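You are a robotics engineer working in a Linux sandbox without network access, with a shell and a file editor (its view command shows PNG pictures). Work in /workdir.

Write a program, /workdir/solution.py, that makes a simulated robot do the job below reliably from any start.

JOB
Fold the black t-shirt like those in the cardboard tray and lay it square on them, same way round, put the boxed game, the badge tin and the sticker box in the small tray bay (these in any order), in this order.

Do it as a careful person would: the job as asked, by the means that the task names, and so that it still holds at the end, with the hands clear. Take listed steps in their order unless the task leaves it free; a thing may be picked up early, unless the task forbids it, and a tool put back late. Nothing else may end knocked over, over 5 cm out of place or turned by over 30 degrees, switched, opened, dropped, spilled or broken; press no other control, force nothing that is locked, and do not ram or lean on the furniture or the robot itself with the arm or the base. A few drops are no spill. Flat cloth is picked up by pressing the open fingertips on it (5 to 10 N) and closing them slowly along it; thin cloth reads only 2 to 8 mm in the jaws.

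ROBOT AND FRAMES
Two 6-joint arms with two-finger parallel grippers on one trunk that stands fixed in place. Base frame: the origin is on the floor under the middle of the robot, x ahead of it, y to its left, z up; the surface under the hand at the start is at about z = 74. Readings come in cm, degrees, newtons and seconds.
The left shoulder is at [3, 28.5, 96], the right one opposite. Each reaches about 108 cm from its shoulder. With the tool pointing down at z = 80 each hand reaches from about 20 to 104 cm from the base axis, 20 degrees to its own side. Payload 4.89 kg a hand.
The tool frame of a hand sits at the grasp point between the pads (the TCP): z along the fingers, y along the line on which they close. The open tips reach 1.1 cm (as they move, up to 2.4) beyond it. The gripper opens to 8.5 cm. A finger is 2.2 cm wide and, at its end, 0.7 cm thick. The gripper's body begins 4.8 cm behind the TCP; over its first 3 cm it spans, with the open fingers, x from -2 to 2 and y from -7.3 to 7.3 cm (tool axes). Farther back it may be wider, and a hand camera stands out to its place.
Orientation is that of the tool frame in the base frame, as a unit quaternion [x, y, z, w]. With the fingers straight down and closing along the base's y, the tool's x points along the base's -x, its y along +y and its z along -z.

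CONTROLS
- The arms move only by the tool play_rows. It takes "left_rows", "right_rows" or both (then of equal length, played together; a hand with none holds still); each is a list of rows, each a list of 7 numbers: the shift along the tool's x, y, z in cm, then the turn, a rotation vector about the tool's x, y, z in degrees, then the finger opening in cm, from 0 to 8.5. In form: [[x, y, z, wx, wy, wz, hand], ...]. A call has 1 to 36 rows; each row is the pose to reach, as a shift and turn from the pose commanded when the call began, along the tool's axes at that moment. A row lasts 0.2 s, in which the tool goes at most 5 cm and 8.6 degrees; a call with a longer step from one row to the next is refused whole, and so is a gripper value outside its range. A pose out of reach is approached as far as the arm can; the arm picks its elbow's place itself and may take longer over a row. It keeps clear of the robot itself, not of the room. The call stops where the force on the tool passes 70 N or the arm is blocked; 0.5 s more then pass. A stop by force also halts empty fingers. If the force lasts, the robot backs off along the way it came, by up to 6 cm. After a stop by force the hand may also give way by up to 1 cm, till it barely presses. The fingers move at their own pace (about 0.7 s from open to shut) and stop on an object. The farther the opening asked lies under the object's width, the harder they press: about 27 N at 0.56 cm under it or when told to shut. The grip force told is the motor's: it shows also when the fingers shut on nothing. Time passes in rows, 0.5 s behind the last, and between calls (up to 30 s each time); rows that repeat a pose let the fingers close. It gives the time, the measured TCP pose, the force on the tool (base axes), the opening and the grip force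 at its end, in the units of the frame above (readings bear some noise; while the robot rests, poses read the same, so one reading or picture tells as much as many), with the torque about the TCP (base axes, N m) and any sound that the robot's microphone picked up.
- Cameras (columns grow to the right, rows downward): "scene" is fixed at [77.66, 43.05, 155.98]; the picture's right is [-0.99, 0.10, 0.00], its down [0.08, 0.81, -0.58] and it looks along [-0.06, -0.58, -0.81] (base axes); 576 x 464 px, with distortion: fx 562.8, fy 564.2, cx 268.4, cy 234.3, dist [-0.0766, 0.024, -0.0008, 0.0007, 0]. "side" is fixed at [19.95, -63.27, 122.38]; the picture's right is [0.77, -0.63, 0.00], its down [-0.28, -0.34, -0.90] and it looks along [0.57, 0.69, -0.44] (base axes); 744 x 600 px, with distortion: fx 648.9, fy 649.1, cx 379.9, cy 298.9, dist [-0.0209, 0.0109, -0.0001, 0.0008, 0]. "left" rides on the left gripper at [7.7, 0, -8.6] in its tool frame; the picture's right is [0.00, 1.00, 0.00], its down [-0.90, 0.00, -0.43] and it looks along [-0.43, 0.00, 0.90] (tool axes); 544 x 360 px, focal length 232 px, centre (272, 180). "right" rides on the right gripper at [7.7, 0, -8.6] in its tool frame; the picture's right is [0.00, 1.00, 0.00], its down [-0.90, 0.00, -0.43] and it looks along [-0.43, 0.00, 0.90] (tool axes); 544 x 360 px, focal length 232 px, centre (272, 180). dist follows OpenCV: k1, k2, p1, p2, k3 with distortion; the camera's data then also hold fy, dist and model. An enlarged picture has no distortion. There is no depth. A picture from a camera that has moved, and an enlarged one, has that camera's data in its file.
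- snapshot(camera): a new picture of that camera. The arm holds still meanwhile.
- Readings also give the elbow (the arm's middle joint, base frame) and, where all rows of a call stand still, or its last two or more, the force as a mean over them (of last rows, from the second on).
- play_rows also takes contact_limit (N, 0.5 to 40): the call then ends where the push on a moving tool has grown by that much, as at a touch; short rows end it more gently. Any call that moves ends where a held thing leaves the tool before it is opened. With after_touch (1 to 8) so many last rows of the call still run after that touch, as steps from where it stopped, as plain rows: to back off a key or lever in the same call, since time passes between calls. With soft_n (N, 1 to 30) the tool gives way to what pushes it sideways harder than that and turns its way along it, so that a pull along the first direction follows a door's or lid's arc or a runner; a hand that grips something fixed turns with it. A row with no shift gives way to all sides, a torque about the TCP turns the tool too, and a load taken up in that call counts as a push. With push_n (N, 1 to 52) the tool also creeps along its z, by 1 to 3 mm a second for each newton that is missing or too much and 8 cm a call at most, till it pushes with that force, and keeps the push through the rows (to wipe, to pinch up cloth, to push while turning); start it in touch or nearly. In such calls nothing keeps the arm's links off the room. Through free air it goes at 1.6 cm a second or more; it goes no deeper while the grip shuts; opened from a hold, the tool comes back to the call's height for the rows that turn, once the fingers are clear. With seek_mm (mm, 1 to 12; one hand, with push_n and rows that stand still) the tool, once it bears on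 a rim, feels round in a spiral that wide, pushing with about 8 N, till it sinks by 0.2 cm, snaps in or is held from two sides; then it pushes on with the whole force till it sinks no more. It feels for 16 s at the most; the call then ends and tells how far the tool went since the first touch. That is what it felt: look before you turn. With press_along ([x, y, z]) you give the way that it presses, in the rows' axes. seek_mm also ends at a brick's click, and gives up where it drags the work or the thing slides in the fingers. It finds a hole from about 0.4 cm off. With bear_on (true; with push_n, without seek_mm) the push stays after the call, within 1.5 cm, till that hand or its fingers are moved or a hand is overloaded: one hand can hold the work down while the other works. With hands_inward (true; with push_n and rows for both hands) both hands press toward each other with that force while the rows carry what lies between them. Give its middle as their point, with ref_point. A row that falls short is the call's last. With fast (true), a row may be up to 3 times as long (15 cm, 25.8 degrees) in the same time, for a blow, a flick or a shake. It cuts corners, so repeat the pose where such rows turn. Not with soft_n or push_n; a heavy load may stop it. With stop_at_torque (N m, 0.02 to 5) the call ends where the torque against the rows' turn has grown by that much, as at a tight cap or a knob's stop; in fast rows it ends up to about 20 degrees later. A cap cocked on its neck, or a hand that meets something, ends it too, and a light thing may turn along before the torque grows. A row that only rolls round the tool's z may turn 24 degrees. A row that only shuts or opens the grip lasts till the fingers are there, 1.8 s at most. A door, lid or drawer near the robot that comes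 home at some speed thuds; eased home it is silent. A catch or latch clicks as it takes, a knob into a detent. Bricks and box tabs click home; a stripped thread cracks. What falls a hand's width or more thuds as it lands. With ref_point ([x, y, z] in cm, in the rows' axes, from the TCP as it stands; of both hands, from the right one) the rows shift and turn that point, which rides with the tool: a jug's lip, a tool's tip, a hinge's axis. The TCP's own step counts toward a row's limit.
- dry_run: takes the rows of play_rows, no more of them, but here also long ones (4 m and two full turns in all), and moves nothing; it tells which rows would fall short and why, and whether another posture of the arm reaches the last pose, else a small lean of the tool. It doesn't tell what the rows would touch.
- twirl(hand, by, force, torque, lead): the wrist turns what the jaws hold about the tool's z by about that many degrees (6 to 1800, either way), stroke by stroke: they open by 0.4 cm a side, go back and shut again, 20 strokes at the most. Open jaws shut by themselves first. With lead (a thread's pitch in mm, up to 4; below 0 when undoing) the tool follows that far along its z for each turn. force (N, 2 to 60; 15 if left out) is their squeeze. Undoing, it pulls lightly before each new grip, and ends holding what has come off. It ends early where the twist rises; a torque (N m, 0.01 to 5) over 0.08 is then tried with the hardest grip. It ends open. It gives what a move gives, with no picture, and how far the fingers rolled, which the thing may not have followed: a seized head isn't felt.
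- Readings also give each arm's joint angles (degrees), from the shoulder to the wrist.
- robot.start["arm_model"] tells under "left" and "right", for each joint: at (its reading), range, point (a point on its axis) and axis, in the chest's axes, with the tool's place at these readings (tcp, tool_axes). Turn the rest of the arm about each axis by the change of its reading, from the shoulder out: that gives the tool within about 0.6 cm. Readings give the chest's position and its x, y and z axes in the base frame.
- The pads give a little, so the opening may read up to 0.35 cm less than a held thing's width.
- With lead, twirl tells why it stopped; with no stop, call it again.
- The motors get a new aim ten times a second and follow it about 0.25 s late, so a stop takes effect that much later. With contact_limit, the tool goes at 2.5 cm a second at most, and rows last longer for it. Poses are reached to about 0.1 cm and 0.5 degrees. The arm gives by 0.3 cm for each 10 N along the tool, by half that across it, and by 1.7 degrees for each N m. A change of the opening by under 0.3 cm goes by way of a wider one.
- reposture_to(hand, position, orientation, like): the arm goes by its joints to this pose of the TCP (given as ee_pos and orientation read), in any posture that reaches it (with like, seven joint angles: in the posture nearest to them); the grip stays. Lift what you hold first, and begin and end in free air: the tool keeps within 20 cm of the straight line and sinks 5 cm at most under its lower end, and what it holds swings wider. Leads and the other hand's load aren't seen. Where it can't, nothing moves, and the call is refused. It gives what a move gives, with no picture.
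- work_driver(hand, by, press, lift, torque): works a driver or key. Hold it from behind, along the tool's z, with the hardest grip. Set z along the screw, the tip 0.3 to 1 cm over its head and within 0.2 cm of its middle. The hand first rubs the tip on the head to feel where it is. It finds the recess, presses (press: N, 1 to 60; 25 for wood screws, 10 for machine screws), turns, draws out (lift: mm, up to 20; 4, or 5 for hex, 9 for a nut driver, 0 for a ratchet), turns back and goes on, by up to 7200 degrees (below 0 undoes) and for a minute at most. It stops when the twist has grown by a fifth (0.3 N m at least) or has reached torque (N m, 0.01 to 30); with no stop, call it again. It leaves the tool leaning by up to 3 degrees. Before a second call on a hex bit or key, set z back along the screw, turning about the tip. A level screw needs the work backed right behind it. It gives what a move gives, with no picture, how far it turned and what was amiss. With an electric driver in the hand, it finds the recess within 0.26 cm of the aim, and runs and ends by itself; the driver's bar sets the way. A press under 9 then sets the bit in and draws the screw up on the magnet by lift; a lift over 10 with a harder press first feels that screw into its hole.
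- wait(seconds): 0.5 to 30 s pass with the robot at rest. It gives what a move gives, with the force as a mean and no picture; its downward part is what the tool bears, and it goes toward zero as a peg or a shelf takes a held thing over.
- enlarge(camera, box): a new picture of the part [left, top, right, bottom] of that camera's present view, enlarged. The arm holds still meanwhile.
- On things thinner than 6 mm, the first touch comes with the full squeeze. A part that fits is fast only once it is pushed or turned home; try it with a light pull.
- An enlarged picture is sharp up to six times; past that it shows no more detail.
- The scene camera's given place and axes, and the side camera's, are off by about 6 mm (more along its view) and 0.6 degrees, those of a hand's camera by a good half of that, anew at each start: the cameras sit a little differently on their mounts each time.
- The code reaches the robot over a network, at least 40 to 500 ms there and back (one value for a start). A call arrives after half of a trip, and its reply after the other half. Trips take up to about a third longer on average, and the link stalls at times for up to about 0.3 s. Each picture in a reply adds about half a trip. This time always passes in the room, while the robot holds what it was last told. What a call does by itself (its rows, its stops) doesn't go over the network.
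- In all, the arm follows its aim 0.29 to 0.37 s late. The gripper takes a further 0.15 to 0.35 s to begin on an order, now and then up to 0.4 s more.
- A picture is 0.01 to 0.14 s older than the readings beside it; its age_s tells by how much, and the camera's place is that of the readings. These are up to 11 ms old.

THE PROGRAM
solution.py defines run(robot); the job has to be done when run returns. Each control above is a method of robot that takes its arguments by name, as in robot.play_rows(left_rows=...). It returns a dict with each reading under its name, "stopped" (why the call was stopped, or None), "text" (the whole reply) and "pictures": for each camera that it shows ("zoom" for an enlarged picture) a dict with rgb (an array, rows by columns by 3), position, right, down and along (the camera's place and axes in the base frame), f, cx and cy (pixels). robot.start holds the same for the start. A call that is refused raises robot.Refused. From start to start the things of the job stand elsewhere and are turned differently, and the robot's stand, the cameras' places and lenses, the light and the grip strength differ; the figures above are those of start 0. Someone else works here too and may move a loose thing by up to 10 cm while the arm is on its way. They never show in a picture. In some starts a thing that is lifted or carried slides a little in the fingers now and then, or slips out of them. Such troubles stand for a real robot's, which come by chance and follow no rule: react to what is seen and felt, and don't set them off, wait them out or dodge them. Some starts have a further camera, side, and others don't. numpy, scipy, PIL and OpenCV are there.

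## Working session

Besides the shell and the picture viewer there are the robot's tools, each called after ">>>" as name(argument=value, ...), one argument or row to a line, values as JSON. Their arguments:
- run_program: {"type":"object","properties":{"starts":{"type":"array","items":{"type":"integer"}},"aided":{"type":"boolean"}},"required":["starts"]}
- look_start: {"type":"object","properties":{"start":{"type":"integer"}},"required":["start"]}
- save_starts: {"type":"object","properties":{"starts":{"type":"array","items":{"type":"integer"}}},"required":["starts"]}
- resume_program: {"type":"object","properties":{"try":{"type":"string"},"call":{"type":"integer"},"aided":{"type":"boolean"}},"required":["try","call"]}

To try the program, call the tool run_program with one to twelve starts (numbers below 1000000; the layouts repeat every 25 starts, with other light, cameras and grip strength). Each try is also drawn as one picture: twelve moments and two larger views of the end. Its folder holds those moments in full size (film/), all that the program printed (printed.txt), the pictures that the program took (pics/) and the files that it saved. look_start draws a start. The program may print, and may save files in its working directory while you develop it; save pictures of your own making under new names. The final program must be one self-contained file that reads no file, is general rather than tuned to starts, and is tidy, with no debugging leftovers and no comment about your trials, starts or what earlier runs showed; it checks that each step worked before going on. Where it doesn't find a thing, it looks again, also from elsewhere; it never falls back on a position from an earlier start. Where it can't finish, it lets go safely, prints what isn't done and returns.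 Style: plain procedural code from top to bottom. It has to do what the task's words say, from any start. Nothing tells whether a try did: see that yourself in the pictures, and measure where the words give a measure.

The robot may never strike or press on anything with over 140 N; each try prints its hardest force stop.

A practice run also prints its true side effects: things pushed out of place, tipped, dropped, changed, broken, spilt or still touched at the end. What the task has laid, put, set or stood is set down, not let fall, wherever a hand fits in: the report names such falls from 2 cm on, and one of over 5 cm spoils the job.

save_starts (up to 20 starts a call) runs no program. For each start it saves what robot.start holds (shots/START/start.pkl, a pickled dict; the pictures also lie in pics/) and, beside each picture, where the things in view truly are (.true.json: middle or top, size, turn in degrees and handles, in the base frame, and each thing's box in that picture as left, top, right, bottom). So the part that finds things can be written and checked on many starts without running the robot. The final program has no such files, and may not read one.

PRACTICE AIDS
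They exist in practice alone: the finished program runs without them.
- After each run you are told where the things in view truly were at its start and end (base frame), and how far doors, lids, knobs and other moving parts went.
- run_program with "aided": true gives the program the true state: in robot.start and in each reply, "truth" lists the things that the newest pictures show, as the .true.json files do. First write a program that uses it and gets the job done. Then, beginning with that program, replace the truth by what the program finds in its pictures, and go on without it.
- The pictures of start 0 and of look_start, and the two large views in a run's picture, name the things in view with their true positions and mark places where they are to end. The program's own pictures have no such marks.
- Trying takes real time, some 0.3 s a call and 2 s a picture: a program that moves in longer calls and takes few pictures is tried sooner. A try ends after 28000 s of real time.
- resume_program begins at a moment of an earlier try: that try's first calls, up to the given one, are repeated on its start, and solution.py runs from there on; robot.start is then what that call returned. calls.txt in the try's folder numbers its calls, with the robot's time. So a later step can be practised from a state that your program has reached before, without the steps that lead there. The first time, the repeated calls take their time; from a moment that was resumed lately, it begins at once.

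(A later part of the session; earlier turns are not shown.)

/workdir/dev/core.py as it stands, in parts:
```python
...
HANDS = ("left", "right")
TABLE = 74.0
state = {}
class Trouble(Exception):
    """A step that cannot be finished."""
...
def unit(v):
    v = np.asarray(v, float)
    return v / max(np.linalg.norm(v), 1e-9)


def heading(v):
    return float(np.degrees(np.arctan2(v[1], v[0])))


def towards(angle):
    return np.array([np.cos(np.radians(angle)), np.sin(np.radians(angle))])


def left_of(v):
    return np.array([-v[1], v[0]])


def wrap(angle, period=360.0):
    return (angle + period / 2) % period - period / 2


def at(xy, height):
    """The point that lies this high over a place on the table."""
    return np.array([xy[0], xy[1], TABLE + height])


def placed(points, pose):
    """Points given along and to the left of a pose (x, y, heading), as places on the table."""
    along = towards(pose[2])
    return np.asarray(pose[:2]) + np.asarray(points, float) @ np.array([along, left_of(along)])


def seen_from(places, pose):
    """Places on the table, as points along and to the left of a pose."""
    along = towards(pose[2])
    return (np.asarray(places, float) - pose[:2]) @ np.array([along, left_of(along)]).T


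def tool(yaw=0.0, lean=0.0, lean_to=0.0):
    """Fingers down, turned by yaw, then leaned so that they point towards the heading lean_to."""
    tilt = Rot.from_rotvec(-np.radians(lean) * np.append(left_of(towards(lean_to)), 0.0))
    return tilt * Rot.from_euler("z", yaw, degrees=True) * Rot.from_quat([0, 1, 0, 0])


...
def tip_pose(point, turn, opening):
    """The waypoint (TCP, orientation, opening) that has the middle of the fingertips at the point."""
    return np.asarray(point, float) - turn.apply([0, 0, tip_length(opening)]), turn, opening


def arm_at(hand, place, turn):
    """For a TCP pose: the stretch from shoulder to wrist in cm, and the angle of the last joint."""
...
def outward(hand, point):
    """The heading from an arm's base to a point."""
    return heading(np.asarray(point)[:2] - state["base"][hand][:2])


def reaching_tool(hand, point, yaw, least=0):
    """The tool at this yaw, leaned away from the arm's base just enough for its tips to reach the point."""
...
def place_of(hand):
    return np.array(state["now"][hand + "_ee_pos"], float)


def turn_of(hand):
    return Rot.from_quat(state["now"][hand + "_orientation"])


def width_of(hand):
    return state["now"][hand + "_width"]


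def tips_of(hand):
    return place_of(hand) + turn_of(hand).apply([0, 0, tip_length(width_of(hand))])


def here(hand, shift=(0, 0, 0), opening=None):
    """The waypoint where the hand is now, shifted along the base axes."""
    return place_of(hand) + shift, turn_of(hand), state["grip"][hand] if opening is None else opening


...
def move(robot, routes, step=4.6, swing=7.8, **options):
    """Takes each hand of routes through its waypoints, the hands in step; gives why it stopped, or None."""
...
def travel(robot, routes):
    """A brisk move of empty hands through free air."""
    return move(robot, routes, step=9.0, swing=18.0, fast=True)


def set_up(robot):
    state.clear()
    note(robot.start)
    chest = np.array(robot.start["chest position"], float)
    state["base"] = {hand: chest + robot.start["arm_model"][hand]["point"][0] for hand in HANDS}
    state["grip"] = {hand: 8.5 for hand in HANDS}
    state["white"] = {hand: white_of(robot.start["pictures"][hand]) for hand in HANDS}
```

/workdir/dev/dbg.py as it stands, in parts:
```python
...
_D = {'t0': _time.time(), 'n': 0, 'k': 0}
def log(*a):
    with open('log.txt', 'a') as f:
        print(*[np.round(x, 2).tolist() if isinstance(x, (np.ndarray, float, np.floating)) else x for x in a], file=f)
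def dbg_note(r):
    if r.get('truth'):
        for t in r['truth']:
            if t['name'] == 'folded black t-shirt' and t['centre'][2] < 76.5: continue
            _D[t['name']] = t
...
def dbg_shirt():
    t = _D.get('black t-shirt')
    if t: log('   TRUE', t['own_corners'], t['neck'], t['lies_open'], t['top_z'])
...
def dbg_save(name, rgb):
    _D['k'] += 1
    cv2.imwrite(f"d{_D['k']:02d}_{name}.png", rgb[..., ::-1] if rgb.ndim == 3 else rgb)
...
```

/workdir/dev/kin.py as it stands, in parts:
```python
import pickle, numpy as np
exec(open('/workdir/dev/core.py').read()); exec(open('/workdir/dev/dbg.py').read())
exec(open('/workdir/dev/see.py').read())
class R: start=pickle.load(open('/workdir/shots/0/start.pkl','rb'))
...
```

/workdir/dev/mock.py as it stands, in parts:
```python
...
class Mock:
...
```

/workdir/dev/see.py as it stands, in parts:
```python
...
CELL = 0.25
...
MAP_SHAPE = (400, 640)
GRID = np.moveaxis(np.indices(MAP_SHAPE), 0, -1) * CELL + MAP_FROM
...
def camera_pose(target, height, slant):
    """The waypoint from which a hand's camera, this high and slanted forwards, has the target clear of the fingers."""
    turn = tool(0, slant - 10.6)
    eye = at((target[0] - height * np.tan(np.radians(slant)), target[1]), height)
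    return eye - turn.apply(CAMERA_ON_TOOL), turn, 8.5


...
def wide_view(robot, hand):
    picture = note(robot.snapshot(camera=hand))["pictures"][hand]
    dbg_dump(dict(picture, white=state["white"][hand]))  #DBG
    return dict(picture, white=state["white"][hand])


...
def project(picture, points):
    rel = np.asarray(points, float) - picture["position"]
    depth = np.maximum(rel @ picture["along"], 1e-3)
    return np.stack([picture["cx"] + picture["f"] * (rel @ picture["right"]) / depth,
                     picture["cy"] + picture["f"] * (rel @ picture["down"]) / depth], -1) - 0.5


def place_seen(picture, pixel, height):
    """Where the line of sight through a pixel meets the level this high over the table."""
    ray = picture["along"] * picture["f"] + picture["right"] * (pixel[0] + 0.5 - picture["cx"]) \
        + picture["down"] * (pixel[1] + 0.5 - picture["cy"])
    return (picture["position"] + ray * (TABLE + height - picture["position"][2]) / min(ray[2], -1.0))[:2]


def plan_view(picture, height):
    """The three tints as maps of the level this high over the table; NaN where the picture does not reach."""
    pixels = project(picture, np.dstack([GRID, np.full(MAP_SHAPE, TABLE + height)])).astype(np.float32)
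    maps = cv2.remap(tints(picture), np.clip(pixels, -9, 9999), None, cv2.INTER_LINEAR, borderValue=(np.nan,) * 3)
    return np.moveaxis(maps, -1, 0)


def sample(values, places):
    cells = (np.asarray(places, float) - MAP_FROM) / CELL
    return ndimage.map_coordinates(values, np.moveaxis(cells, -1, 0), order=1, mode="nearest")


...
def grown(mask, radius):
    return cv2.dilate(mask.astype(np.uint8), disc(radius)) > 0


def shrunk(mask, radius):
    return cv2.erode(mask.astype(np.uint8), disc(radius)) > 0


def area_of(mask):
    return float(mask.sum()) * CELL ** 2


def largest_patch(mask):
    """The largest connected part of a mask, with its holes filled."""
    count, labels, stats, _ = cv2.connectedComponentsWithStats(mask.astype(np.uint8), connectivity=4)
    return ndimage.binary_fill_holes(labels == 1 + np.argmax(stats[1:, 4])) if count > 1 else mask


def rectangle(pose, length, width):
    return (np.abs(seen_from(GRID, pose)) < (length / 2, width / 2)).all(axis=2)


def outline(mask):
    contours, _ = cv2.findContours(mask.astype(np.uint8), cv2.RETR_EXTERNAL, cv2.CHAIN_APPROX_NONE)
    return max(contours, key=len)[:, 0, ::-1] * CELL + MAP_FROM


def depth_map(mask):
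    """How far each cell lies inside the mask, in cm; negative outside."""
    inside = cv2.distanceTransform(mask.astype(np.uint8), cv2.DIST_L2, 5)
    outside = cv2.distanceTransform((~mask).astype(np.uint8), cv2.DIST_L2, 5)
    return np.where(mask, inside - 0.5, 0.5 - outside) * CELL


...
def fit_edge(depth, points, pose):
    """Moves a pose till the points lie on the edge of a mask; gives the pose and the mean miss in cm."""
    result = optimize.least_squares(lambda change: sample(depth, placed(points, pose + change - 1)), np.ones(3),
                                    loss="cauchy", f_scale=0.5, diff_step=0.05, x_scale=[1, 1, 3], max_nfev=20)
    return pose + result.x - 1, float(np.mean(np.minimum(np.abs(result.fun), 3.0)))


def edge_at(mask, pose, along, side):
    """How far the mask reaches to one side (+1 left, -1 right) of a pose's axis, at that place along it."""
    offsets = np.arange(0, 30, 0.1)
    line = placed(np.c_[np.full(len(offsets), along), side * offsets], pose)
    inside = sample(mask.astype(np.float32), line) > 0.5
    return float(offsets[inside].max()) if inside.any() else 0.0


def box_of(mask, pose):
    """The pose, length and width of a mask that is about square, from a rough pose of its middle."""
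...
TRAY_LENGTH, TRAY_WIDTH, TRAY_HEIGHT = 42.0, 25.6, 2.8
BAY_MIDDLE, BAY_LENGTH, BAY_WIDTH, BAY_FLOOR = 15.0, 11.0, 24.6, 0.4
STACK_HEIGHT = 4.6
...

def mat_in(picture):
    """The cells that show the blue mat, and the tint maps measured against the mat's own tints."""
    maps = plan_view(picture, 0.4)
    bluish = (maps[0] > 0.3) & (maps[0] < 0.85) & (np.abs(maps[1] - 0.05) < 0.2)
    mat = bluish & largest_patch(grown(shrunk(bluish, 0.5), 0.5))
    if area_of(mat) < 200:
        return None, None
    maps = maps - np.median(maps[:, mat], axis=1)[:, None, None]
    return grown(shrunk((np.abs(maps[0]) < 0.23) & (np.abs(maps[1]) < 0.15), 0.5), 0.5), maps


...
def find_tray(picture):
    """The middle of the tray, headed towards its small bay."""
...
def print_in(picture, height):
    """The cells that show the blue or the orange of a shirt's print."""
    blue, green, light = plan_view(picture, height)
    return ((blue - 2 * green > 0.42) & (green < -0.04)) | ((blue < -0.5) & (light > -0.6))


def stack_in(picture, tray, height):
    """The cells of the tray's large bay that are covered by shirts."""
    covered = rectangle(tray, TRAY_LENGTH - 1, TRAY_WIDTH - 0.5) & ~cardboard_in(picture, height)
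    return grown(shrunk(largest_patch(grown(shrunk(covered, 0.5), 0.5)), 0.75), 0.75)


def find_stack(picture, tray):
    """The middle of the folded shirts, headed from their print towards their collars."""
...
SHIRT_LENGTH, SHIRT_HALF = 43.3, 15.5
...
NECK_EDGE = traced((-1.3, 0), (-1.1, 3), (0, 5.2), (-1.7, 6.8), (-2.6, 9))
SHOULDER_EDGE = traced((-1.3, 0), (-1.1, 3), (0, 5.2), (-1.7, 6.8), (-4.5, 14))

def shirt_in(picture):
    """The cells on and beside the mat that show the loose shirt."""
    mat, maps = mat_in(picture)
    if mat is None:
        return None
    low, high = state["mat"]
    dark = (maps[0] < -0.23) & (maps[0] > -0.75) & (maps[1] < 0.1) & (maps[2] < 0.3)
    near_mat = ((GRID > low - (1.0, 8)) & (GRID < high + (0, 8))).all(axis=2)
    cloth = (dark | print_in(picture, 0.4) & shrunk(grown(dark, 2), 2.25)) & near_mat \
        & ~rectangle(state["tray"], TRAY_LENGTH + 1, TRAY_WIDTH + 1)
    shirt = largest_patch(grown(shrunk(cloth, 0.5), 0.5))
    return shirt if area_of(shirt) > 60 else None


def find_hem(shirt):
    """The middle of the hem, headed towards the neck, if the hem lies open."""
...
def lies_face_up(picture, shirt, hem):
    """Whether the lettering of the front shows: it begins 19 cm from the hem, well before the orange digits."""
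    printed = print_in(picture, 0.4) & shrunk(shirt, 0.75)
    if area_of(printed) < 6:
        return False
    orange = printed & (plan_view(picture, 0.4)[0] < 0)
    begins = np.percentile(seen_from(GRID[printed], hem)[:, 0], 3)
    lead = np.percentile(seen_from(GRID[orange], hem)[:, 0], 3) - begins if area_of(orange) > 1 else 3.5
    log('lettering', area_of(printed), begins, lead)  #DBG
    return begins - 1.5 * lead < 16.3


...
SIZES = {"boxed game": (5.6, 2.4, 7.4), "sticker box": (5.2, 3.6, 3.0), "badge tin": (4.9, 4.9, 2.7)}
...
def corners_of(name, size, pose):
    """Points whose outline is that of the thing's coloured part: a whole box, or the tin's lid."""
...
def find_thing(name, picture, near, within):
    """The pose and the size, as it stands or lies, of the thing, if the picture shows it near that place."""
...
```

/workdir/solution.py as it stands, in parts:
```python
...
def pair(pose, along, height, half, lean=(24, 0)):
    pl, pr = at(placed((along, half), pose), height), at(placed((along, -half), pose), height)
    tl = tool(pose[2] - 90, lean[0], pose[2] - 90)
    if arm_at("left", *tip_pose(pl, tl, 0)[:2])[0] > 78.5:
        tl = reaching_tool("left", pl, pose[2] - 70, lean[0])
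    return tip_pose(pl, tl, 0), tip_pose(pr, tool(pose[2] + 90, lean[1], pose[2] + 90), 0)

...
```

```bash
cd /workdir && sed -i 's/lead < 16.3/lead < 16.8/' dev/see.py && python3 - <<'E'
s=open('/workdir/dev/core.py').read()
s=s.replace('''def set_up(robot):''','''def arrived(hand, waypoint, within=1.5):
    return np.linalg.norm(place_of(hand) - waypoint[0]) < within \\
        and np.degrees((turn_of(hand).inv() * waypoint[1]).magnitude()) < 4 * within


def go_to(robot, goals):
    """Takes empty hands up clear of the things on the table, and then to their goals."""
    routes = {hand: [here(hand, (0, 0, max(0, TABLE + 14 - tips_of(hand)[2]))), goal]
              for hand, goal in goals.items() if not arrived(hand, goal) or state["grip"][hand] != goal[2]}
    if routes:
        travel(robot, routes)


def holds(hand):
    return state["grip"][hand] == 0 and width_of(hand) > 0.07


def carry(robot, routes, step=3.5):
    """A move with something in the jaws, which has to be there still at its end."""
    stopped = move(robot, routes, step)
    if not all(holds(hand) for hand in routes):
        raise Trouble("it slipped out of the fingers")
    if stopped or not all(arrived(hand, route[-1], 4.0) for hand, route in routes.items()):
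        raise Trouble("the arm did not get there")


def let_go(robot, aways, opening):
    """Opens the jaws, draws each hand aside by its shift and lifts it."""
    move(robot, {hand: [here(hand, (0, 0, 0), opening), here(hand, (0, 0, 0.1), opening),
                        here(hand, (*away, 0.2), opening), here(hand, (*away, 3), opening),
                        here(hand, (*away, 7.5), opening)] for hand, away in aways.items()})


def set_up(robot):''')
open('/workdir/dev/core.py','w').write(s)
E
cat > dev/act.py <<'E'


# ---------------------------------------------------------------- looking round

def on_mat(along, across):
    """The place so far beyond the mat's near edge and to the left of its middle line."""
    low, high = state["mat"]
    return np.array([low[0] + along, (low[1] + high[1]) / 2 + across])


def parked(hand):
    return tip_pose(at(on_mat(22, 66 if hand == "left" else -2), 36), tool(0), 8.5)


def look_with(robot, hand, target, height, slant):
    go_to(robot, {other: camera_pose(target, height, slant) if other == hand else parked(other) for other in HANDS})
    return view(robot, hand)


def find_mat(robot):
    pictures = [dict(robot.start["pictures"]["right"], white=state["white"]["right"])]
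    for shift in (5, -15, 25):
        go_to(robot, {"right": camera_pose(state["base"]["right"][:2] + (42, shift), 72, 7)})
        pictures.append(view(robot, "right"))
        mats = [mat_in(picture)[0] for picture in pictures]
        if mats[-1] is not None:
            cells = GRID[largest_patch(np.any([mat for mat in mats if mat is not None], axis=0))]
            state["mat"] = np.percentile(cells, [0.4, 99.6], axis=0)
            log('mat', state["mat"])  #DBG
            if np.ptp(state["mat"], axis=0).min() > 50:
                return
    raise Trouble("the mat was not found")


def look_at_tray(robot):
    target = state["tray"][:2] if "tray" in state else on_mat(24, 41)
    for shift in ((-2, 0), (-2, 12), (-9, -8), (5, 5)):
        picture = look_with(robot, "left", target + shift, 62, 6)
        tray = find_tray(picture)
        if tray is not None:
            state["tray"] = tray
            return picture
    raise Trouble("the tray was not found")


def look_at_stack(robot):
    for hand, along in (("right", -6), ("left", -6), ("left", -2)):
        target = placed((along, 0), state["tray"])
        if hand == "right":
            target[1] = min(target[1], state["base"]["right"][1] + 54)
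        stack = find_stack(look_with(robot, hand, target, 43, 6), state["tray"])
        if stack is not None:
            return stack
        look_at_tray(robot)
    raise Trouble("the folded shirts were not found")


def look_at_shirt(robot):
    for across in (0, 12, -12):
        picture = look_with(robot, "right", on_mat(23, across), 72, 8)
        shirt = shirt_in(picture)
        dbg_shirt()  #DBG
        if shirt is not None:
            return picture, shirt
    raise Trouble("the t-shirt was not found")


# ---------------------------------------------------------------- handling cloth

def pinching_tool(hand, spot, yaw, least=0):
    """The tool at this yaw, leaned just enough to reach over the spot; both fingertips stay level."""
    lean_to = yaw if towards(yaw) @ towards(outward(hand, spot)) > 0 else yaw + 180
    for lean in range(least, 34, 3):
        turn = tool(yaw, lean, lean_to)
        if arm_at(hand, *tip_pose(at(spot, 6), turn, 4)[:2])[0] < 79.5:
            break
    return turn


def pinch(robot, grips, opening, hover=9.0, level=0.0):
    """Pinches up cloth. Each grip is (spot, orientation, inward): the outer finger sweeps inward to the spot."""
    def over(height):
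        return {hand: tip_pose(at(spot - 0.46 * opening * np.array(inward), level + height), turn, opening)
                for hand, (spot, turn, inward) in grips.items()}

    go_to(robot, over(hover))
    stopped = move(robot, {hand: [goal] for hand, goal in over(1.0).items()}, 3.0)
    if stopped or not all(arrived(hand, goal) for hand, goal in over(1.0).items()):
        raise Trouble("the hands did not get down to the cloth")
    closing = [(0.8, 0.01), (0.6, 0.1), (0.4, 0.2), (0, 0.3), (0, 0.45), (0, 0.46)]
    move(robot, {hand: [here(hand)] * 4 + [here(hand, (*(np.multiply(inward, opening * shift) + 0.015 * row), 0),
                                                opening * part) for row, (part, shift) in enumerate(closing, 1)]
                 for hand, (_, _, inward) in grips.items()}, push_n=6)
    weak = [hand for hand in grips if state["now"][hand + "_finger_force"] < 14]
    if weak:
        move(robot, {hand: [here(hand, (0.03, 0, 0), max(0.32, width_of(hand) - 0.1)),
                            here(hand, (0.06, 0, 0), max(0.32, width_of(hand) - 0.1)),
                            here(hand, (0.03, 0, 0.1), 0), here(hand, (0, 0, 0.2), 0)] for hand in weak})
    if all(holds(hand) for hand in grips):
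        return True
    let_go(robot, {hand: (0, 0) for hand in grips}, opening)
    return False


def put_cloth_down(robot):
    """Lowers cloth that is still held on to the mat, and lets go of it."""
    holding = [hand for hand in HANDS if holds(hand)]
    go_to(robot, {hand: parked(hand) for hand in HANDS if hand not in holding})
    if not holding:
        return
    middle = np.mean([tips_of(hand) for hand in holding], axis=0)
    if middle[2] > TABLE + 5:
        stops = [at(on_mat(14, 6), middle[2] - TABLE), at(on_mat(32, 6), 4)]
        move(robot, {hand: [here(hand, stop - middle) for stop in stops] for hand in holding}, 3.0)
    let_go(robot, {hand: (0, 0) for hand in holding}, 4.0)


# ---------------------------------------------------------------- laying the shirt flat

def room_on_mat(picture, shirt):
    """A map of the distance to the edge of the mat or to anything else that stands on it."""
    free = mat_in(picture)[0] | grown(shirt, 1.5)
    tall = grown(shrunk(plan_view(picture, 0.4)[1] > 0.4, 0.25), 4.5)
    return depth_map(shrunk(grown(free, 1.0), 1.0) & ~tall & ~rectangle(state["tray"], TRAY_LENGTH, TRAY_WIDTH))


def crowding(room, first, second, wanted):
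    """The square of what a line lacks of the room wanted round it."""
    return max(0.0, wanted - sample(room, np.linspace(first, second, 25)).min()) ** 2


def far_corners(shirt, skip):
    """Two corners of the heap that lie far apart, a little inside its edge; skip passes over the farthest pairs."""
    hull = cv2.convexHull(outline(shirt).astype(np.float32))[:, 0].astype(float)
    pairs = []
    for a, b in sorted(((a, b) for a in hull for b in hull if (b - a) @ towards(105) > 0),
                       key=lambda pair: -np.linalg.norm(pair[1] - pair[0])):
        if not pairs or np.linalg.norm(b - a) > 19 and all(np.linalg.norm([a - c, b - d]) > 9 for c, d in pairs):
            pairs.append((a, b))
    a, b = pairs[skip % len(pairs)]
    return {"left": b - 1.5 * unit(b - a), "right": a + 1.5 * unit(b - a)}


def spread_out(robot, spots, room):
    """Lifts the shirt by two spots, draws them apart and lays it down sideways."""
    line = min((np.array([on_mat(0, 0)[0] * 0.4 + 42.6 - back, on_mat(0, 19 - aside)[1]])
                for back in range(3) for aside in range(7)),
               key=lambda p: crowding(room, p - (12, 1), p + (17, -1), 4) - 0.3 * p.sum() + max(0, -27 - p[1]) ** 2)
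    angle = wrap(heading(spots["left"] - spots["right"]) - 105) + 105
    turns = {"left": pinching_tool("left", spots["left"], angle - 180), "right": tool(min(angle, 140))}
    log('spread', spots, line, angle)  #DBG
    if not pinch(robot, {hand: (spots[hand], turns[hand], (0, 0)) for hand in HANDS}, 4.0, hover=14):
        return

    def hold(along, across, height, *angles):
        return tip_pose(at(line + (along, across), height), tool(*angles), 0)

    carry(robot, {"left": [here("left", (0, 0, 15)), hold(-14, 0, 40, 0, 35, -80)],
                  "right": [here("right", (0, 0, 15)), hold(14, 0, 40, 150, 25, 0)]}, 4.6)
    move(robot, {"left": [here("left", (-8, 0, 0))], "right": [hold(23, 0, 40, 150, 42, 0)]}, 0.5, contact_limit=2.5)
    if not all(holds(hand) for hand in HANDS):
        raise Trouble("it slipped out of the fingers")
    half = min(np.linalg.norm(tips_of("left") - tips_of("right")) / 2 - 0.5, 22)
    carry(robot, {"left": [hold(-half, 0, 29, 0, 35, -80), hold(-half, -20, 11, 0, 55, -90),
                           hold(2 - half, -31, 1.5, 0, 55, -90)],
                  "right": [hold(half, 0, 29, 150, 42, 0), hold(half, -20, 11, 140, 38, 0),
                            hold(half - 2, -31, 1.5, 135, 35, -20)]})
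    let_go(robot, {hand: (0, 0) for hand in HANDS}, 2.5)


def collar_place(room):
    """Where the collar is to lie so that the flat shirt is clear of other things and within reach of both hands."""
    def cost(p):
        stretch = np.linalg.norm(p + (41.5, 7.4) - state["base"]["left"][:2])
        return (crowding(room, p + (SHIRT_LENGTH, -SHIRT_HALF), p + (SHIRT_LENGTH, SHIRT_HALF), 7)
                + crowding(room, p + (8, -19), p + (8, 21), 3) + crowding(room, p + (17, -19), p + (17, 20), 3)
                + 0.3 * max(0, stretch - 94) ** 2 + 0.1 * max(0, 27 - p[0]) ** 2
                + 0.02 * np.sum((p - on_mat(2, 1)) ** 2))

    return min((on_mat(along, across) for along in range(8) for across in range(-6, 8)), key=cost)


def lay_by_hem(robot, spots, room, face_up):
    """Lifts the shirt by the corners of its hem and draws it out flat, the collar towards the robot."""
    collar = collar_place(room)
    span = spots["left"] - spots["right"]
    swing = wrap(90 - heading(span))
    yaw = 90 if swing > 30 else -90
    log('lay', spots, collar, swing)  #DBG
    if not pinch(robot, {hand: (spots[hand], pinching_tool(hand, spots[hand], yaw - swing), (0, 0))
                         for hand in HANDS}, 4.0, hover=10):
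        return
    half = np.linalg.norm(span) / 2 + VAR(0, 0.25, -0.2)
    midway = np.array([42.0, collar[1] + 6])
    first = np.append((2 * midway + spots["left"] + spots["right"]) / 4, -swing / 2)
    lifts, lays = {}, {}
    for hand, side in zip(HANDS, (1, -1)):
        point = at(placed((0, side * half), first), 16)
        leans = [(10, -70), (25, -110), (15, -70)] if hand == "left" else [(15, 200), (42, 205), (20, 200)]
        top = tool(yaw, *leans[1])
        lifts[hand] = [tip_pose(point, reaching_tool(hand, point, yaw - swing / 2), 0),
                       tip_pose(at(midway + (0, side * half), 32), tool(yaw, *leans[0]), 0)] \
            + [tip_pose(at(collar + (0, side * half), 48), top, 0)] * 4
        low = reaching_tool(hand, at(collar + (43, side * half), 5), yaw)
        lays[hand] = [tip_pose(at(collar + (along, side * half), height), turn, 0) for along, height, turn in
                      ((0, 40, top), (20, 21, tool(yaw, *leans[2])), (38, 5, low), (42.8, 0.9, low))]
    carry(robot, lifts, 4.6)
    carry(robot, lays)
    let_go(robot, {hand: (VAR(1, 2.5, 1.5) if face_up else 1.0, 0) for hand in HANDS}, 3.0)


def flat_shape(shirt, hem, slack):
    """For a shirt that lies flat: the middle of its collar, headed towards the hem, and its length."""
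    neck, miss = fit_edge(depth_map(shirt), SHOULDER_EDGE, np.append(placed((SHIRT_LENGTH, 0), hem), hem[2]))
    axis, length = np.append(neck[:2], heading(hem[:2] - neck[:2])), np.linalg.norm(hem[:2] - neck[:2])
    narrowest = min(edge_at(shirt, axis, along, side) for along in range(8, 40, 3) for side in (1, -1))
    log('flat', axis, length, miss, narrowest, area_of(shirt), wrap(neck[2] - hem[2]))  #DBG
    flat = miss < 0.5 + 0.25 * slack and abs(length - SHIRT_LENGTH) < 1.8 + slack and abs(axis[2]) < 12 \
        and narrowest > 13.5 - slack and abs(wrap(neck[2] - hem[2])) < 7 + 3 * slack
    return (axis, length) if flat else None


def lay_flat(robot):
    """Works on the shirt till it lies flat on its front, the collar towards the robot."""
    spreads = lays = 0
    for _ in range(10):
        picture, shirt = look_at_shirt(robot)
        room, hem = room_on_mat(picture, shirt), find_hem(shirt)
        spots = far_corners(shirt, spreads // 2)
        if hem is not None:
            face_up = lies_face_up(picture, shirt, hem)
            shape = None if face_up else flat_shape(shirt, hem, max(0, lays - 1))
            if shape:
                return shirt, *shape
            corners = dict(zip(HANDS, placed([(0.2, 14.2), (0.2, -14.2)], hem)[::1 if face_up else -1]))
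            if lays < 3 and abs(wrap(90 - heading(corners["left"] - corners["right"]))) < 118:
                lay_by_hem(robot, corners, room, face_up)
                lays += 1
                continue
            edge = outline(shrunk(shirt, 1.0))
            across = seen_from(edge, hem)[:, 1]
            spots = dict(zip(HANDS, sorted(edge[[across.argmin(), across.argmax()]], key=lambda p: -p @ towards(105))))
        spread_out(robot, spots, room)
        spreads, lays = spreads + 1, 0
    raise Trouble("it would not lie flat")


# ---------------------------------------------------------------- folding

FOLD_LINE = 8.8
SHOULDER_DROP = 2.6


def fold_over(robot, shirt, axis, side, along):
    """Turns the shirt's edge at this place over the fold line on its side."""
    inward = -side * left_of(towards(axis[2]))
    edge = min(edge_at(shirt, axis, along + shift, side) for shift in (-0.8, 0.8))
    radius = edge - 1.9 - FOLD_LINE
    log('fold', side, along, edge, radius)  #DBG
    if not pinch(robot, {"right": (placed((along, side * (edge - 1.9)), axis), tool(axis[2]), inward)}, 3.5):
        return
    arc = [towards(angle) * (radius, 0.7 * radius) + (0, 0.3 + angle / 200) for angle in (45, 90, 135, 180)]
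    carry(robot, {"right": [tip_pose(at(placed((along, side * (FOLD_LINE + out)), axis), height), tool(axis[2]), 0)
                            for out, height in arc]}, 2.5)
    let_go(robot, {"right": VAR(2, 1.5, 0.5) * inward}, 2.5)


def fold_sides(robot, shirt, axis, length):
    """Folds both sides on to the back: first by the sleeve, then wherever cloth still stands out."""
    places = np.arange(4.0, length - 1.5)
    for side in (-1, 1):
        along = VAR(3, 10.0, 12.5)
        for _ in range(4):
            fold_over(robot, shirt, axis, side, along)
            shirt = look_at_shirt(robot)[1]
            edges = np.array([edge_at(shirt, axis, place, side) for place in places])
            log('edges', edges[::4])  #DBG
            if edges.max() < FOLD_LINE + 2.8:
                break
            along = places[edges.argmax()]
        if edges.max() > FOLD_LINE + 4 or edges.min() < FOLD_LINE - 3:
            raise Trouble("a side would not stay folded")
    return shirt


def corner_of(shirt, axis, angle):
    """The point of the shirt that lies farthest in this direction, as seen from a pose."""
    edge = seen_from(outline(shirt), axis)
    reach = edge @ towards(angle)
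    return edge[reach > reach.max() - 0.3].mean(axis=0)


def fold_in_half(robot, shirt, axis, length):
    """Takes the shoulders over on to the hem, which brings the print to the top."""
    for _ in range(3):
        neck = fit_edge(depth_map(shirt), NECK_EDGE, axis + (0, 0, 180))[0]
        begin = seen_from(neck[:2], axis)[0] + SHOULDER_DROP + 1.6
        sides = {hand: side * max(7.0, edge_at(shirt, axis, begin + 0.5, side) - 1.5)
                 for hand, side in zip(HANDS, (1, -1))}
        lean = float(np.interp(axis[0], [22, 32], [36, 22]))
        turns = {"left": tool(axis[2] - 135, 22, axis[2] - 135), "right": tool(axis[2] - 45, lean, axis[2] + 135)}
        log('half', neck, begin, sides)  #DBG
        if pinch(robot, {hand: (placed((begin, sides[hand]), axis), turns[hand],
                                towards(axis[2] - 45 * np.sign(sides[hand]))) for hand in HANDS}, 4.0, hover=7):
            break
        shirt = look_at_shirt(robot)[1]
    else:
        raise Trouble("the shoulders could not be picked up")
    end = length - VAR(4, 1.8, 2.6)
    routes = {hand: [] for hand in HANDS}
    for part, height in ((0.12, 7), (0.33, 13), (0.55, 15), (0.82, 9.5), (1.0, 1.6)):
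        yaw = axis[2] + 90 * part
        points = {hand: at(placed((begin + part * (end - begin), sides[hand]), axis), height) for hand in HANDS}
        lean = 22 if part < 0.7 else 9
        routes["left"].append(tip_pose(points["left"], pinching_tool("left", points["left"], yaw - 135, lean), 0))
        routes["right"].append(tip_pose(points["right"], tool(2 * axis[2] - yaw - 45, 26, 2 * axis[2] - yaw + 135), 0))
    carry(robot, routes, 3.0)
    let_go(robot, {hand: VAR(5, 2.0, 0.8) * towards(axis[2] + 45 * np.sign(sides[hand])) for hand in HANDS}, 3.0)
    return np.append(placed((length - 10.5, 0), axis), axis[2])


def lay_on_stack(robot, rough):
    """Lifts the folded shirt by the corners of its open end and lays it on the others, the fold first."""
    stack = look_at_stack(robot)
    for _ in range(3):
        shirt = shirt_in(look_with(robot, "right", rough[:2], 43, 6), 1.2)
        if shirt is None:
            raise Trouble("the t-shirt was not found")
        pose, length, width = box_of(shirt, np.append(GRID[shirt].mean(axis=0), rough[2]))
        log('packet', pose, length, width, area_of(shirt)); dbg_shirt()  #DBG
        if not (19 < length < 27 and 16 < width < 23):
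            raise Trouble("the fold did not come out square")
        spots = {hand: corner_of(shirt, pose, 50 * side) - VAR(6, 2.6, 3.3) * towards(40 * side)
                 for hand, side in zip(HANDS, (1, -1))}
        grips = {}
        for hand, side in zip(HANDS, (1, -1)):
            spots[hand][1] = side * max(6.8, side * spots[hand][1])
            spot, yaw = placed(spots[hand], pose), pose[2] - 48 * side
            grips[hand] = (spot, pinching_tool(hand, spot, yaw, 9), towards(yaw - 90 * side))
        log('spots', spots)  #DBG
        if pinch(robot, grips, 5.5):
            break
    else:
        raise Trouble("the folded shirt could not be picked up")
    hang = length / 2 + np.mean([spot[0] for spot in spots.values()])

    def route(where, steps):
        routes = {hand: [] for hand in HANDS}
        for hand, side in zip(HANDS, (1, -1)):
            for back, height in steps:
                point = at(placed(spots[hand] - (back, 0), where), height)
                routes[hand].append(tip_pose(point, reaching_tool(hand, point, where[2] - 48 * side, 6), 0))
        return routes

    lift = route(pose, [(4, 7), (13, 16), (hang, hang + 9)])
    over = route(stack, [(hang + 1, hang + 9)] * 4)
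    carry(robot, {hand: lift[hand] + over[hand] for hand in HANDS})
    dbg_snap(robot, 'hang')  #DBG
    carry(robot, route(stack, [(hang + 1, STACK_HEIGHT + hang - 2), (13, STACK_HEIGHT + 13), (4, STACK_HEIGHT + 6),
                               (0, STACK_HEIGHT + 1.2)]), 2.5)
    let_go(robot, {hand: 1.2 * towards(stack[2] + 42 * side) for hand, side in zip(HANDS, (1, -1))}, 4.0)
    picture = look_with(robot, "left", stack[:2], 43, 6)
    log('end', stack, *box_of(stack_in(picture, state["tray"], 5.0), stack)); dbg_shirt()  #DBG


def fold_shirt(robot):
    for attempt in range(1):
        try:
            shirt, axis, length = lay_flat(robot)
            shirt = fold_sides(robot, shirt, axis, length)
            lay_on_stack(robot, fold_in_half(robot, shirt, axis, length))
            return
        except Trouble as trouble:
            log('TROUBLE', trouble)  #DBG
            put_cloth_down(robot)


# ---------------------------------------------------------------- filling the small bay

def look_at_things(robot):
    """Finds the small things; gives for each its pose, its size and the picture that shows it."""
    things = {}
    for along, across in ((26, 0), (26, 18), (26, -18), (20, 8), (32, -8)):
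        target = placed((along, across), state["tray"])
        picture = look_with(robot, "left" if target[1] > 0 else "right", target, 44, 20)
        for name in SIZES:
            found = name not in things and find_thing(name, picture, placed((24, 0), state["tray"]), 40)
            if found:
                things[name] = (*found, picture)
        if len(things) == len(SIZES):
            break
    return things


def in_bay(name, pose, size):
    corners = seen_from(corners_of(name, size, pose)[:, :2], state["tray"]) - (BAY_MIDDLE, 0)
    return bool((np.abs(corners) < (BAY_LENGTH / 2 + 0.6, BAY_WIDTH / 2 + 0.6)).all())


def room_round(name, things):
    """Maps of the distance from a place near this thing to any other thing, and to those that may be tall."""
    pose, size, picture = things[name]
    maps = np.nan_to_num(plan_view(picture, 0.0))
    edges = np.sqrt(np.sum(np.square(np.gradient(maps, CELL, axis=(1, 2))), axis=(0, 1))) > 0.22
    edges &= (np.abs(GRID - state["mat"][1]) > 1.3).all(axis=2) & shrunk(maps[2] != 0, 0.75)
    tall = edges & ~rectangle(state["tray"], TRAY_LENGTH + 4, TRAY_WIDTH + 4)
    for other, (place, extent, _) in things.items():
        shape = np.zeros(MAP_SHAPE, bool)
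        for height in np.linspace(0, extent[2], 4):
            seen = place_seen(picture, project(picture, at(place, height)), 0)
            shape |= rectangle(np.append(seen, place[2]), extent[0] + 3, extent[1] + 3)
        tall &= ~shape
        if other == name:
            edges &= ~shape
    for other, (place, extent, _) in things.items():
        if other != name:
            edges |= rectangle(place, *extent[:2])
            tall |= rectangle(place, *extent[:2]) & (extent[2] > 4)
    dbg_save('room', np.dstack([edges, tall, np.clip(maps[2] + 1.5, 0, 2) / 2])[150:360, 250:560] * 255.0)  #DBG
    return -depth_map(edges), -depth_map(tall)


def grip_height(size):
    return max(1.0, size[2] - 2.8)


def gripping_tool(yaw, lean):
    return tool(yaw, lean, yaw)


def plan_transfer(name, things, rooms, failed):
    """The best way to take a thing to a free part of the bay: (hand, yaw, lean, width, slot, yaw there)."""
    pose, size, _ = things[name]
    taken = [place[:2] for other, (place, extent, _) in things.items() if other != name and in_bay(other, place, extent)]
    slots = placed([(BAY_MIDDLE, across) for across in (7.5, -7.5, 0)[:3 if taken else 2]], state["tray"])
    if name == "badge tin":
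        ways = [(yaw, size[0]) for yaw in range(0, 360, 20)]
    else:
        ways = [(pose[2] + 90 * k, size[1 - k % 2]) for k in range(4) if size[1 - k % 2] < 6]
    plans = []
    for hand, (yaw, width), lean in itertools.product(HANDS, ways, (0, 10, -10, 20, -20, -32)):
        grip = np.append(pose[:2], yaw)
        fingers = placed([(x, y * (width / 2 + 1.7)) for x in (-1, 1) for y in (-1, 1)], grip)
        body = placed([(x, y) for x in (-1.5, 1.5) for y in (-7, -4.5, 4.5, 7)] + [(-9, -2), (-9, 2)], grip)
        cost = np.sum(np.maximum(0, 1.5 - sample(rooms[0], fingers)) ** 2) * (size[2] < 6) \
            + np.sum(np.maximum(0, 2.5 - sample(rooms[1], body)) ** 2) * (0.5 if size[2] < 6 else 0.05) \
            + 0.1 * abs(lean) + 0.5 * width + 6 * sum(abs(wrap(yaw - bad, 180)) < 30 for bad in failed) \
            + strain(hand, tip_pose(at(pose, size[2] + 5), gripping_tool(yaw, lean), width))
        for slot, there in itertools.product(slots, state["tray"][2] + np.array([90, -90])):
            blocked = sum(50 * max(0, 6.3 - np.linalg.norm(slot - place))
                          + 3 * (np.linalg.norm(slot - 7.7 * towards(there) - place) < 5) for place in taken)
            blocked += 30 * (sample(rooms[1], [slot - 8.5 * towards(there)])[0] < 3)
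            plans.append((cost + blocked + 0.02 * np.linalg.norm(slot - pose[:2])
                          + strain(hand, tip_pose(at(slot, 12), gripping_tool(there, lean), width)),
                          (hand, yaw, lean, width, slot, there)))
    log('plan', name, min(plans, key=lambda plan: plan[0]))  #DBG
    return min(plans, key=lambda plan: plan[0])[1]


def strain(hand, waypoint):
    """A cost that rises steeply as a waypoint nears the ends of the arm's reach and of its wrist's travel."""
    stretch, roll = arm_at(hand, *waypoint[:2])
    return 3 * max(0, stretch - 79) ** 2 + 0.005 * abs(roll) + max(0, abs(roll) - 155) ** 2


def set_down(robot, hand, lowest):
    """Lowers what the hand holds till it stands, the fingertips going no lower than this, and lets go of it."""
    move(robot, {hand: [here(hand, (0, 0, min(0, TABLE + lowest - tips_of(hand)[2])))]}, 0.3, contact_limit=2.5)
    height = tips_of(hand)[2] - TABLE
    let_go(robot, {hand: (0, 0)}, min(8.5, width_of(hand) + 1.8))
    return height


def put_in_bay(robot, name, things, failed):
    """One go at taking a thing to the bay; it gives up early if the thing is not where it was seen."""
    pose, size, _ = things[name]
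    rooms = room_round(name, things)
    hand, yaw, lean, width, slot, there = plan_transfer(name, things, rooms, failed)
    hover = tip_pose(at(pose, max(10, size[2] + 4)), gripping_tool(yaw, lean), 8.5)
    go_to(robot, {other: hover if other == hand else parked(other) for other in HANDS})
    found = find_thing(name, wide_view(robot, hand), pose[:2], 14)
    if not found or np.linalg.norm(found[0][:2] - pose[:2]) > 2.5:
        failed.append(yaw)
        return False
    spot, height, opening = found[0][:2], grip_height(size), min(8.5, width + 2.2)
    turn = gripping_tool(yaw + wrap(found[0][2] - pose[2], 180) * (name != "badge tin"), lean)
    above = at(spot, height) - turn.apply([0, 0, size[2] - height + 1])
    touched = move(robot, {hand: [tip_pose(above, turn, opening)] * 2}, 3.0) \
        or move(robot, {hand: [(*tip_pose(at(spot, height), turn, width)[:2], opening)]}, 0.5, contact_limit=4)
    if not touched:
        move(robot, {hand: [here(hand, opening=width + 0.6), here(hand, opening=0), here(hand, opening=0)]})
    if touched or abs(width_of(hand) - width) > 0.9:
        failed.append(yaw)
        let_go(robot, {hand: (0, 0)}, opening)
        return False
    clearance = sample(rooms[1], np.linspace(spot, slot, 30))
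    lift = 4.5 if clearance.min() > min(6.5, clearance[0] - 0.3, clearance[-1] - 0.3) else 9.8
    turned = gripping_tool(there, lean)
    try:
        carry(robot, {hand: [here(hand, (0, 0, lift))] * 2
                      + [(*tip_pose(at(slot, height + lift), turned, width)[:2], 0)] * 2}, 2.5)
        carry(robot, {hand: [(*tip_pose(at(slot, height + 3.2), turned, width)[:2], 0)]}, 2.5)
    except Trouble:
        if holds(hand):
            set_down(robot, hand, 0.5)
        return False
    return set_down(robot, hand, 0.6) < height + BAY_FLOOR + 1.8


def fill_bay(robot):
    """Puts the small things in the bay one by one; gives the names of those that are not there in the end."""
    failed = {name: [] for name in SIZES}
    goes = {name: 0 for name in SIZES}
    settled = set()
    while True:
        things = look_at_things(robot)
        missing = [name for name in SIZES if name not in things or not in_bay(name, *things[name][:2])]
        waiting = [name for name in SIZES if name in things and goes[name] < 5 and (name in missing or name not in settled)]
        if not waiting:
            return missing
        name = min(waiting, key=lambda name: goes[name] // 2)
        goes[name] += 1
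        settled.discard(name)
        if put_in_bay(robot, name, things, failed[name]):
            settled.add(name)


# ---------------------------------------------------------------- the job

def run(robot):
    set_up(robot)
    try:
        find_mat(robot)
        look_at_tray(robot)
        fold_shirt(robot)
        look_at_tray(robot)
        missing = fill_bay(robot)
        if missing:
            print("Not done: not in the small bay:", ", ".join(missing))
    except Trouble as trouble:
        print("Not done: the t-shirt is not on the others and the small things are not in the bay:", trouble)
    go_to(robot, {hand: here(hand, (0, 0, max(0, TABLE + 25 - tips_of(hand)[2])), 8.5) for hand in HANDS})
E
sed -i '1s/^/import itertools\n\n/' dev/core.py
cat >> dev/dbg.py <<'E'
def VAR(k, *values):
    if 'seed' not in _D:
        import os
        _D['seed'] = int(abs(_D.get('p0', 0)) * 100)
    v = values[np.random.RandomState(_D['seed'] * 31 + k).randint(len(values))]
    if ('v', k) not in _D: _D[('v', k)] = 1; log('VAR', k, v)
    return v
E
sed -i "s/^def dbg_note(r):/def dbg_note(r):\n    if 'left_ee_pos' in r: _D.setdefault('p0', r['left_ee_pos'][0] + 7 * r['left_ee_pos'][1])/" dev/dbg.py
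python3 - <<'E'
s=open('/workdir/dev/see.py').read()
s=s.replace("def mat_in(picture):","def mat_in(picture, height=0.4):").replace("    maps = plan_view(picture, 0.4)\n","    maps = plan_view(picture, height)\n")
s=s.replace("def shirt_in(picture):","def shirt_in(picture, height=0.4):").replace("mat, maps = mat_in(picture)\n","mat, maps = mat_in(picture, height)\n").replace("(dark | print_in(picture, 0.4) &","(dark | print_in(picture, height) &")
open('/workdir/dev/see.py','w').write(s)
E
cat dev/mk.sh; cat > dev/t2.py <<'E'
# kinematic dry run of the cloth steps with synthetic masks
import sys,os,pickle; sys.path.insert(0,'/workdir/dev'); os.chdir('/workdir')
from mock import Mock
exec(open('/workdir/solution.py').read())
os.makedirs('/tmp/m',exist_ok=True); os.chdir('/tmp/m'); open('log.txt','w')
dbg_snap=lambda *a,**k:None; stack_in=lambda *a:rectangle(stack,23,19)
for off,col,st in [((-5,5),(21,-34),(37,6,0)),((-5,5),(21,-40),(38,9,0)),((-5,-5),(22,-43),(38,-6,0)),((0,-5),(26,-45),(44,-2,3)),((5,15),(33,-25),(53,20,4)),((0,10),(27,-29),(45,6,12))]:
  for up in (0,1):
    r=Mock(0); r.verbose=False; set_up(r); off=np.array(off); state['mat']=np.array([off+(26,-68),off+(82,-11.4)]); stack=np.array(st,float); state['tray']=stack+(6,0,0)
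    view=lambda *a:None; find_stack=lambda *a:stack; collar_place=lambda room:np.array(col,float); room=np.full(MAP_SHAPE,20.)
    axis=np.array([*col,0.]); strip=rectangle(axis+(22.3,0,0),42,18); shirt_in=lambda *a:rectangle(axis+(33,0,0),22,19)
    look_at_shirt(r); spread_out(r,{'left':off+(43,-22.),'right':off+(54,-41.)},room); look_at_shirt(r)
    c=[off*(0.4,1)+(34,-25.),off*(0.4,1)+(62.4,-23.)] if not up else [off*(0.4,1)+(66,-21.),off*(0.4,1)+(37.6,-22.)]
    lay_by_hem(r,dict(zip(HANDS,c)),room,up); look_at_shirt(r)
    if not up:
        flat=rectangle(axis+(22,0,0),43,40)
        for sd in (1,-1): fold_over(r,flat,axis,sd,10); look_at_shirt(r)
        lay_on_stack(r,fold_in_half(r,strip,axis,43.3))
    print(off,col,up,r.r['t'])
    for nm,w,d in r.hist:
        if w[0]<4.5 or any(v[0]<17.5 or v[1]>80 or v[2]>168 for v in d.values()): print('   ',nm,w,{h[0]:np.round(v).astype(int).tolist() for h,v in d.items()})
E
cd /workdir && dev/mk.sh dev/core.py dev/dbg.py dev/see.py dev/act.py; python3 dev/t2.py
```

```text
#!/bin/bash
cd /workdir; cat "$@" > solution.py; python3 -m py_compile solution.py
[-5  5] (21, -34) 0 113.0
    carry<fold_over (39.6, 'sh', 'cam', 0) {'l': [47, 47, 4], 'r': [14, 24, 23]}
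    let_go<fold_over (38.8, 'el', 'el', 4) {'l': [47, 47, 4], 'r': [13, 18, 17]}
    pinch<fold_over (43.1, 'el', 'el', 0) {'l': [47, 47, 4], 'r': [15, 18, 54]}
    pinch<fold_over (49.4, 'sh', 'sh', 8) {'l': [47, 47, 4], 'r': [14, 15, 54]}
    carry<fold_over (36.6, 'el', 'el', 4) {'l': [47, 47, 4], 'r': [14, 16, 49]}
    let_go<fold_over (41.3, 'el', 'el', 4) {'l': [47, 47, 4], 'r': [14, 19, 12]}
[-5  5] (21, -34) 1 46.8
[-5  5] (21, -40) 0 113.8
    carry<fold_over (39.7, 'el', 'el', 8) {'l': [47, 47, 4], 'r': [13, 20, 28]}
    let_go<fold_over (35.4, 'el', 'el', 4) {'l': [47, 47, 4], 'r': [13, 17, 32]}
    pinch<fold_over (51.1, 'sh', 'sh', 8) {'l': [47, 47, 4], 'r': [17, 18, 61]}
    carry<fold_over (37.8, 'el', 'el', 5) {'l': [47, 47, 4], 'r': [13, 18, 58]}
    let_go<fold_over (37.1, 'el', 'el', 4) {'l': [47, 47, 4], 'r': [13, 18, 27]}
    travel<go_to (1.5, 'w3', 'sh', 9) {'l': [44, 60, 76], 'r': [26, 70, 11]}
    pinch<fold_in_half (2.6, 'w3', 'sh', 0) {'l': [60, 60, 76], 'r': [24, 25, 8]}
    pinch<fold_in_half (3.7, 'w3', 'sh', 0) {'l': [60, 61, 76], 'r': [24, 25, 8]}
    travel<go_to (5.1, 'kn', 'cam', 3) {'l': [47, 80, 7], 'r': [39, 63, 105]}
[-5  5] (21, -40) 1 47.0
    travel<go_to (14.7, 'cam', 'w3', 0) {'l': [47, 80, 130], 'r': [53, 70, 114]}
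[-5 -5] (22, -43) 0 112.8
    carry<spread_out (2.0, 'cam', 'up', 7) {'l': [52, 75, 73], 'r': [41, 52, 160]}
    carry<fold_over (39.7, 'kn', 'w3', 0) {'l': [50, 50, 11], 'r': [14, 19, 34]}
    let_go<fold_over (39.1, 'el', 'el', 4) {'l': [50, 50, 11], 'r': [14, 18, 37]}
    carry<fold_over (42.9, 'w1', 'el', 4) {'l': [50, 50, 11], 'r': [14, 20, 59]}
    let_go<fold_over (39.6, 'el', 'el', 4) {'l': [50, 50, 11], 'r': [14, 18, 33]}
    travel<go_to (1.3, 'w3', 'sh', 9) {'l': [48, 64, 75], 'r': [29, 70, 26]}
    pinch<fold_in_half (2.3, 'w3', 'sh', 0) {'l': [63, 63, 75], 'r': [27, 27, 9]}
    pinch<fold_in_half (3.3, 'w3', 'sh', 0) {'l': [63, 65, 75], 'r': [27, 27, 9]}
[-5 -5] (22, -43) 1 46.8
    carry<spread_out (2.0, 'cam', 'up', 7) {'l': [52, 75, 73], 'r': [41, 52, 160]}
    travel<go_to (15.7, 'cam', 'w3', 0) {'l': [50, 80, 130], 'r': [54, 70, 116]}
[ 0 -5] (26, -45) 0 113.0
    carry<spread_out (3.6, 'cam', 'up', 7) {'l': [53, 75, 72], 'r': [43, 53, 159]}
[ 0 -5] (26, -45) 1 46.6
    carry<spread_out (3.6, 'cam', 'up', 7) {'l': [53, 75, 72], 'r': [43, 53, 159]}
    travel<go_to (12.4, 'cam', 'w3', 6) {'l': [53, 80, 43], 'r': [27, 72, 23]}
    travel<go_to (17.4, 'cam', 'w3', 0) {'l': [53, 80, 130], 'r': [58, 72, 116]}
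[ 5 15] (33, -25) 0 113.2
[ 5 15] (33, -25) 1 46.6
    travel<go_to (14.2, 'cam', 'w3', 0) {'l': [53, 81, 117], 'r': [63, 76, 99]}
[ 0 10] (27, -29) 0 112.4
[ 0 10] (27, -29) 1 46.6
```

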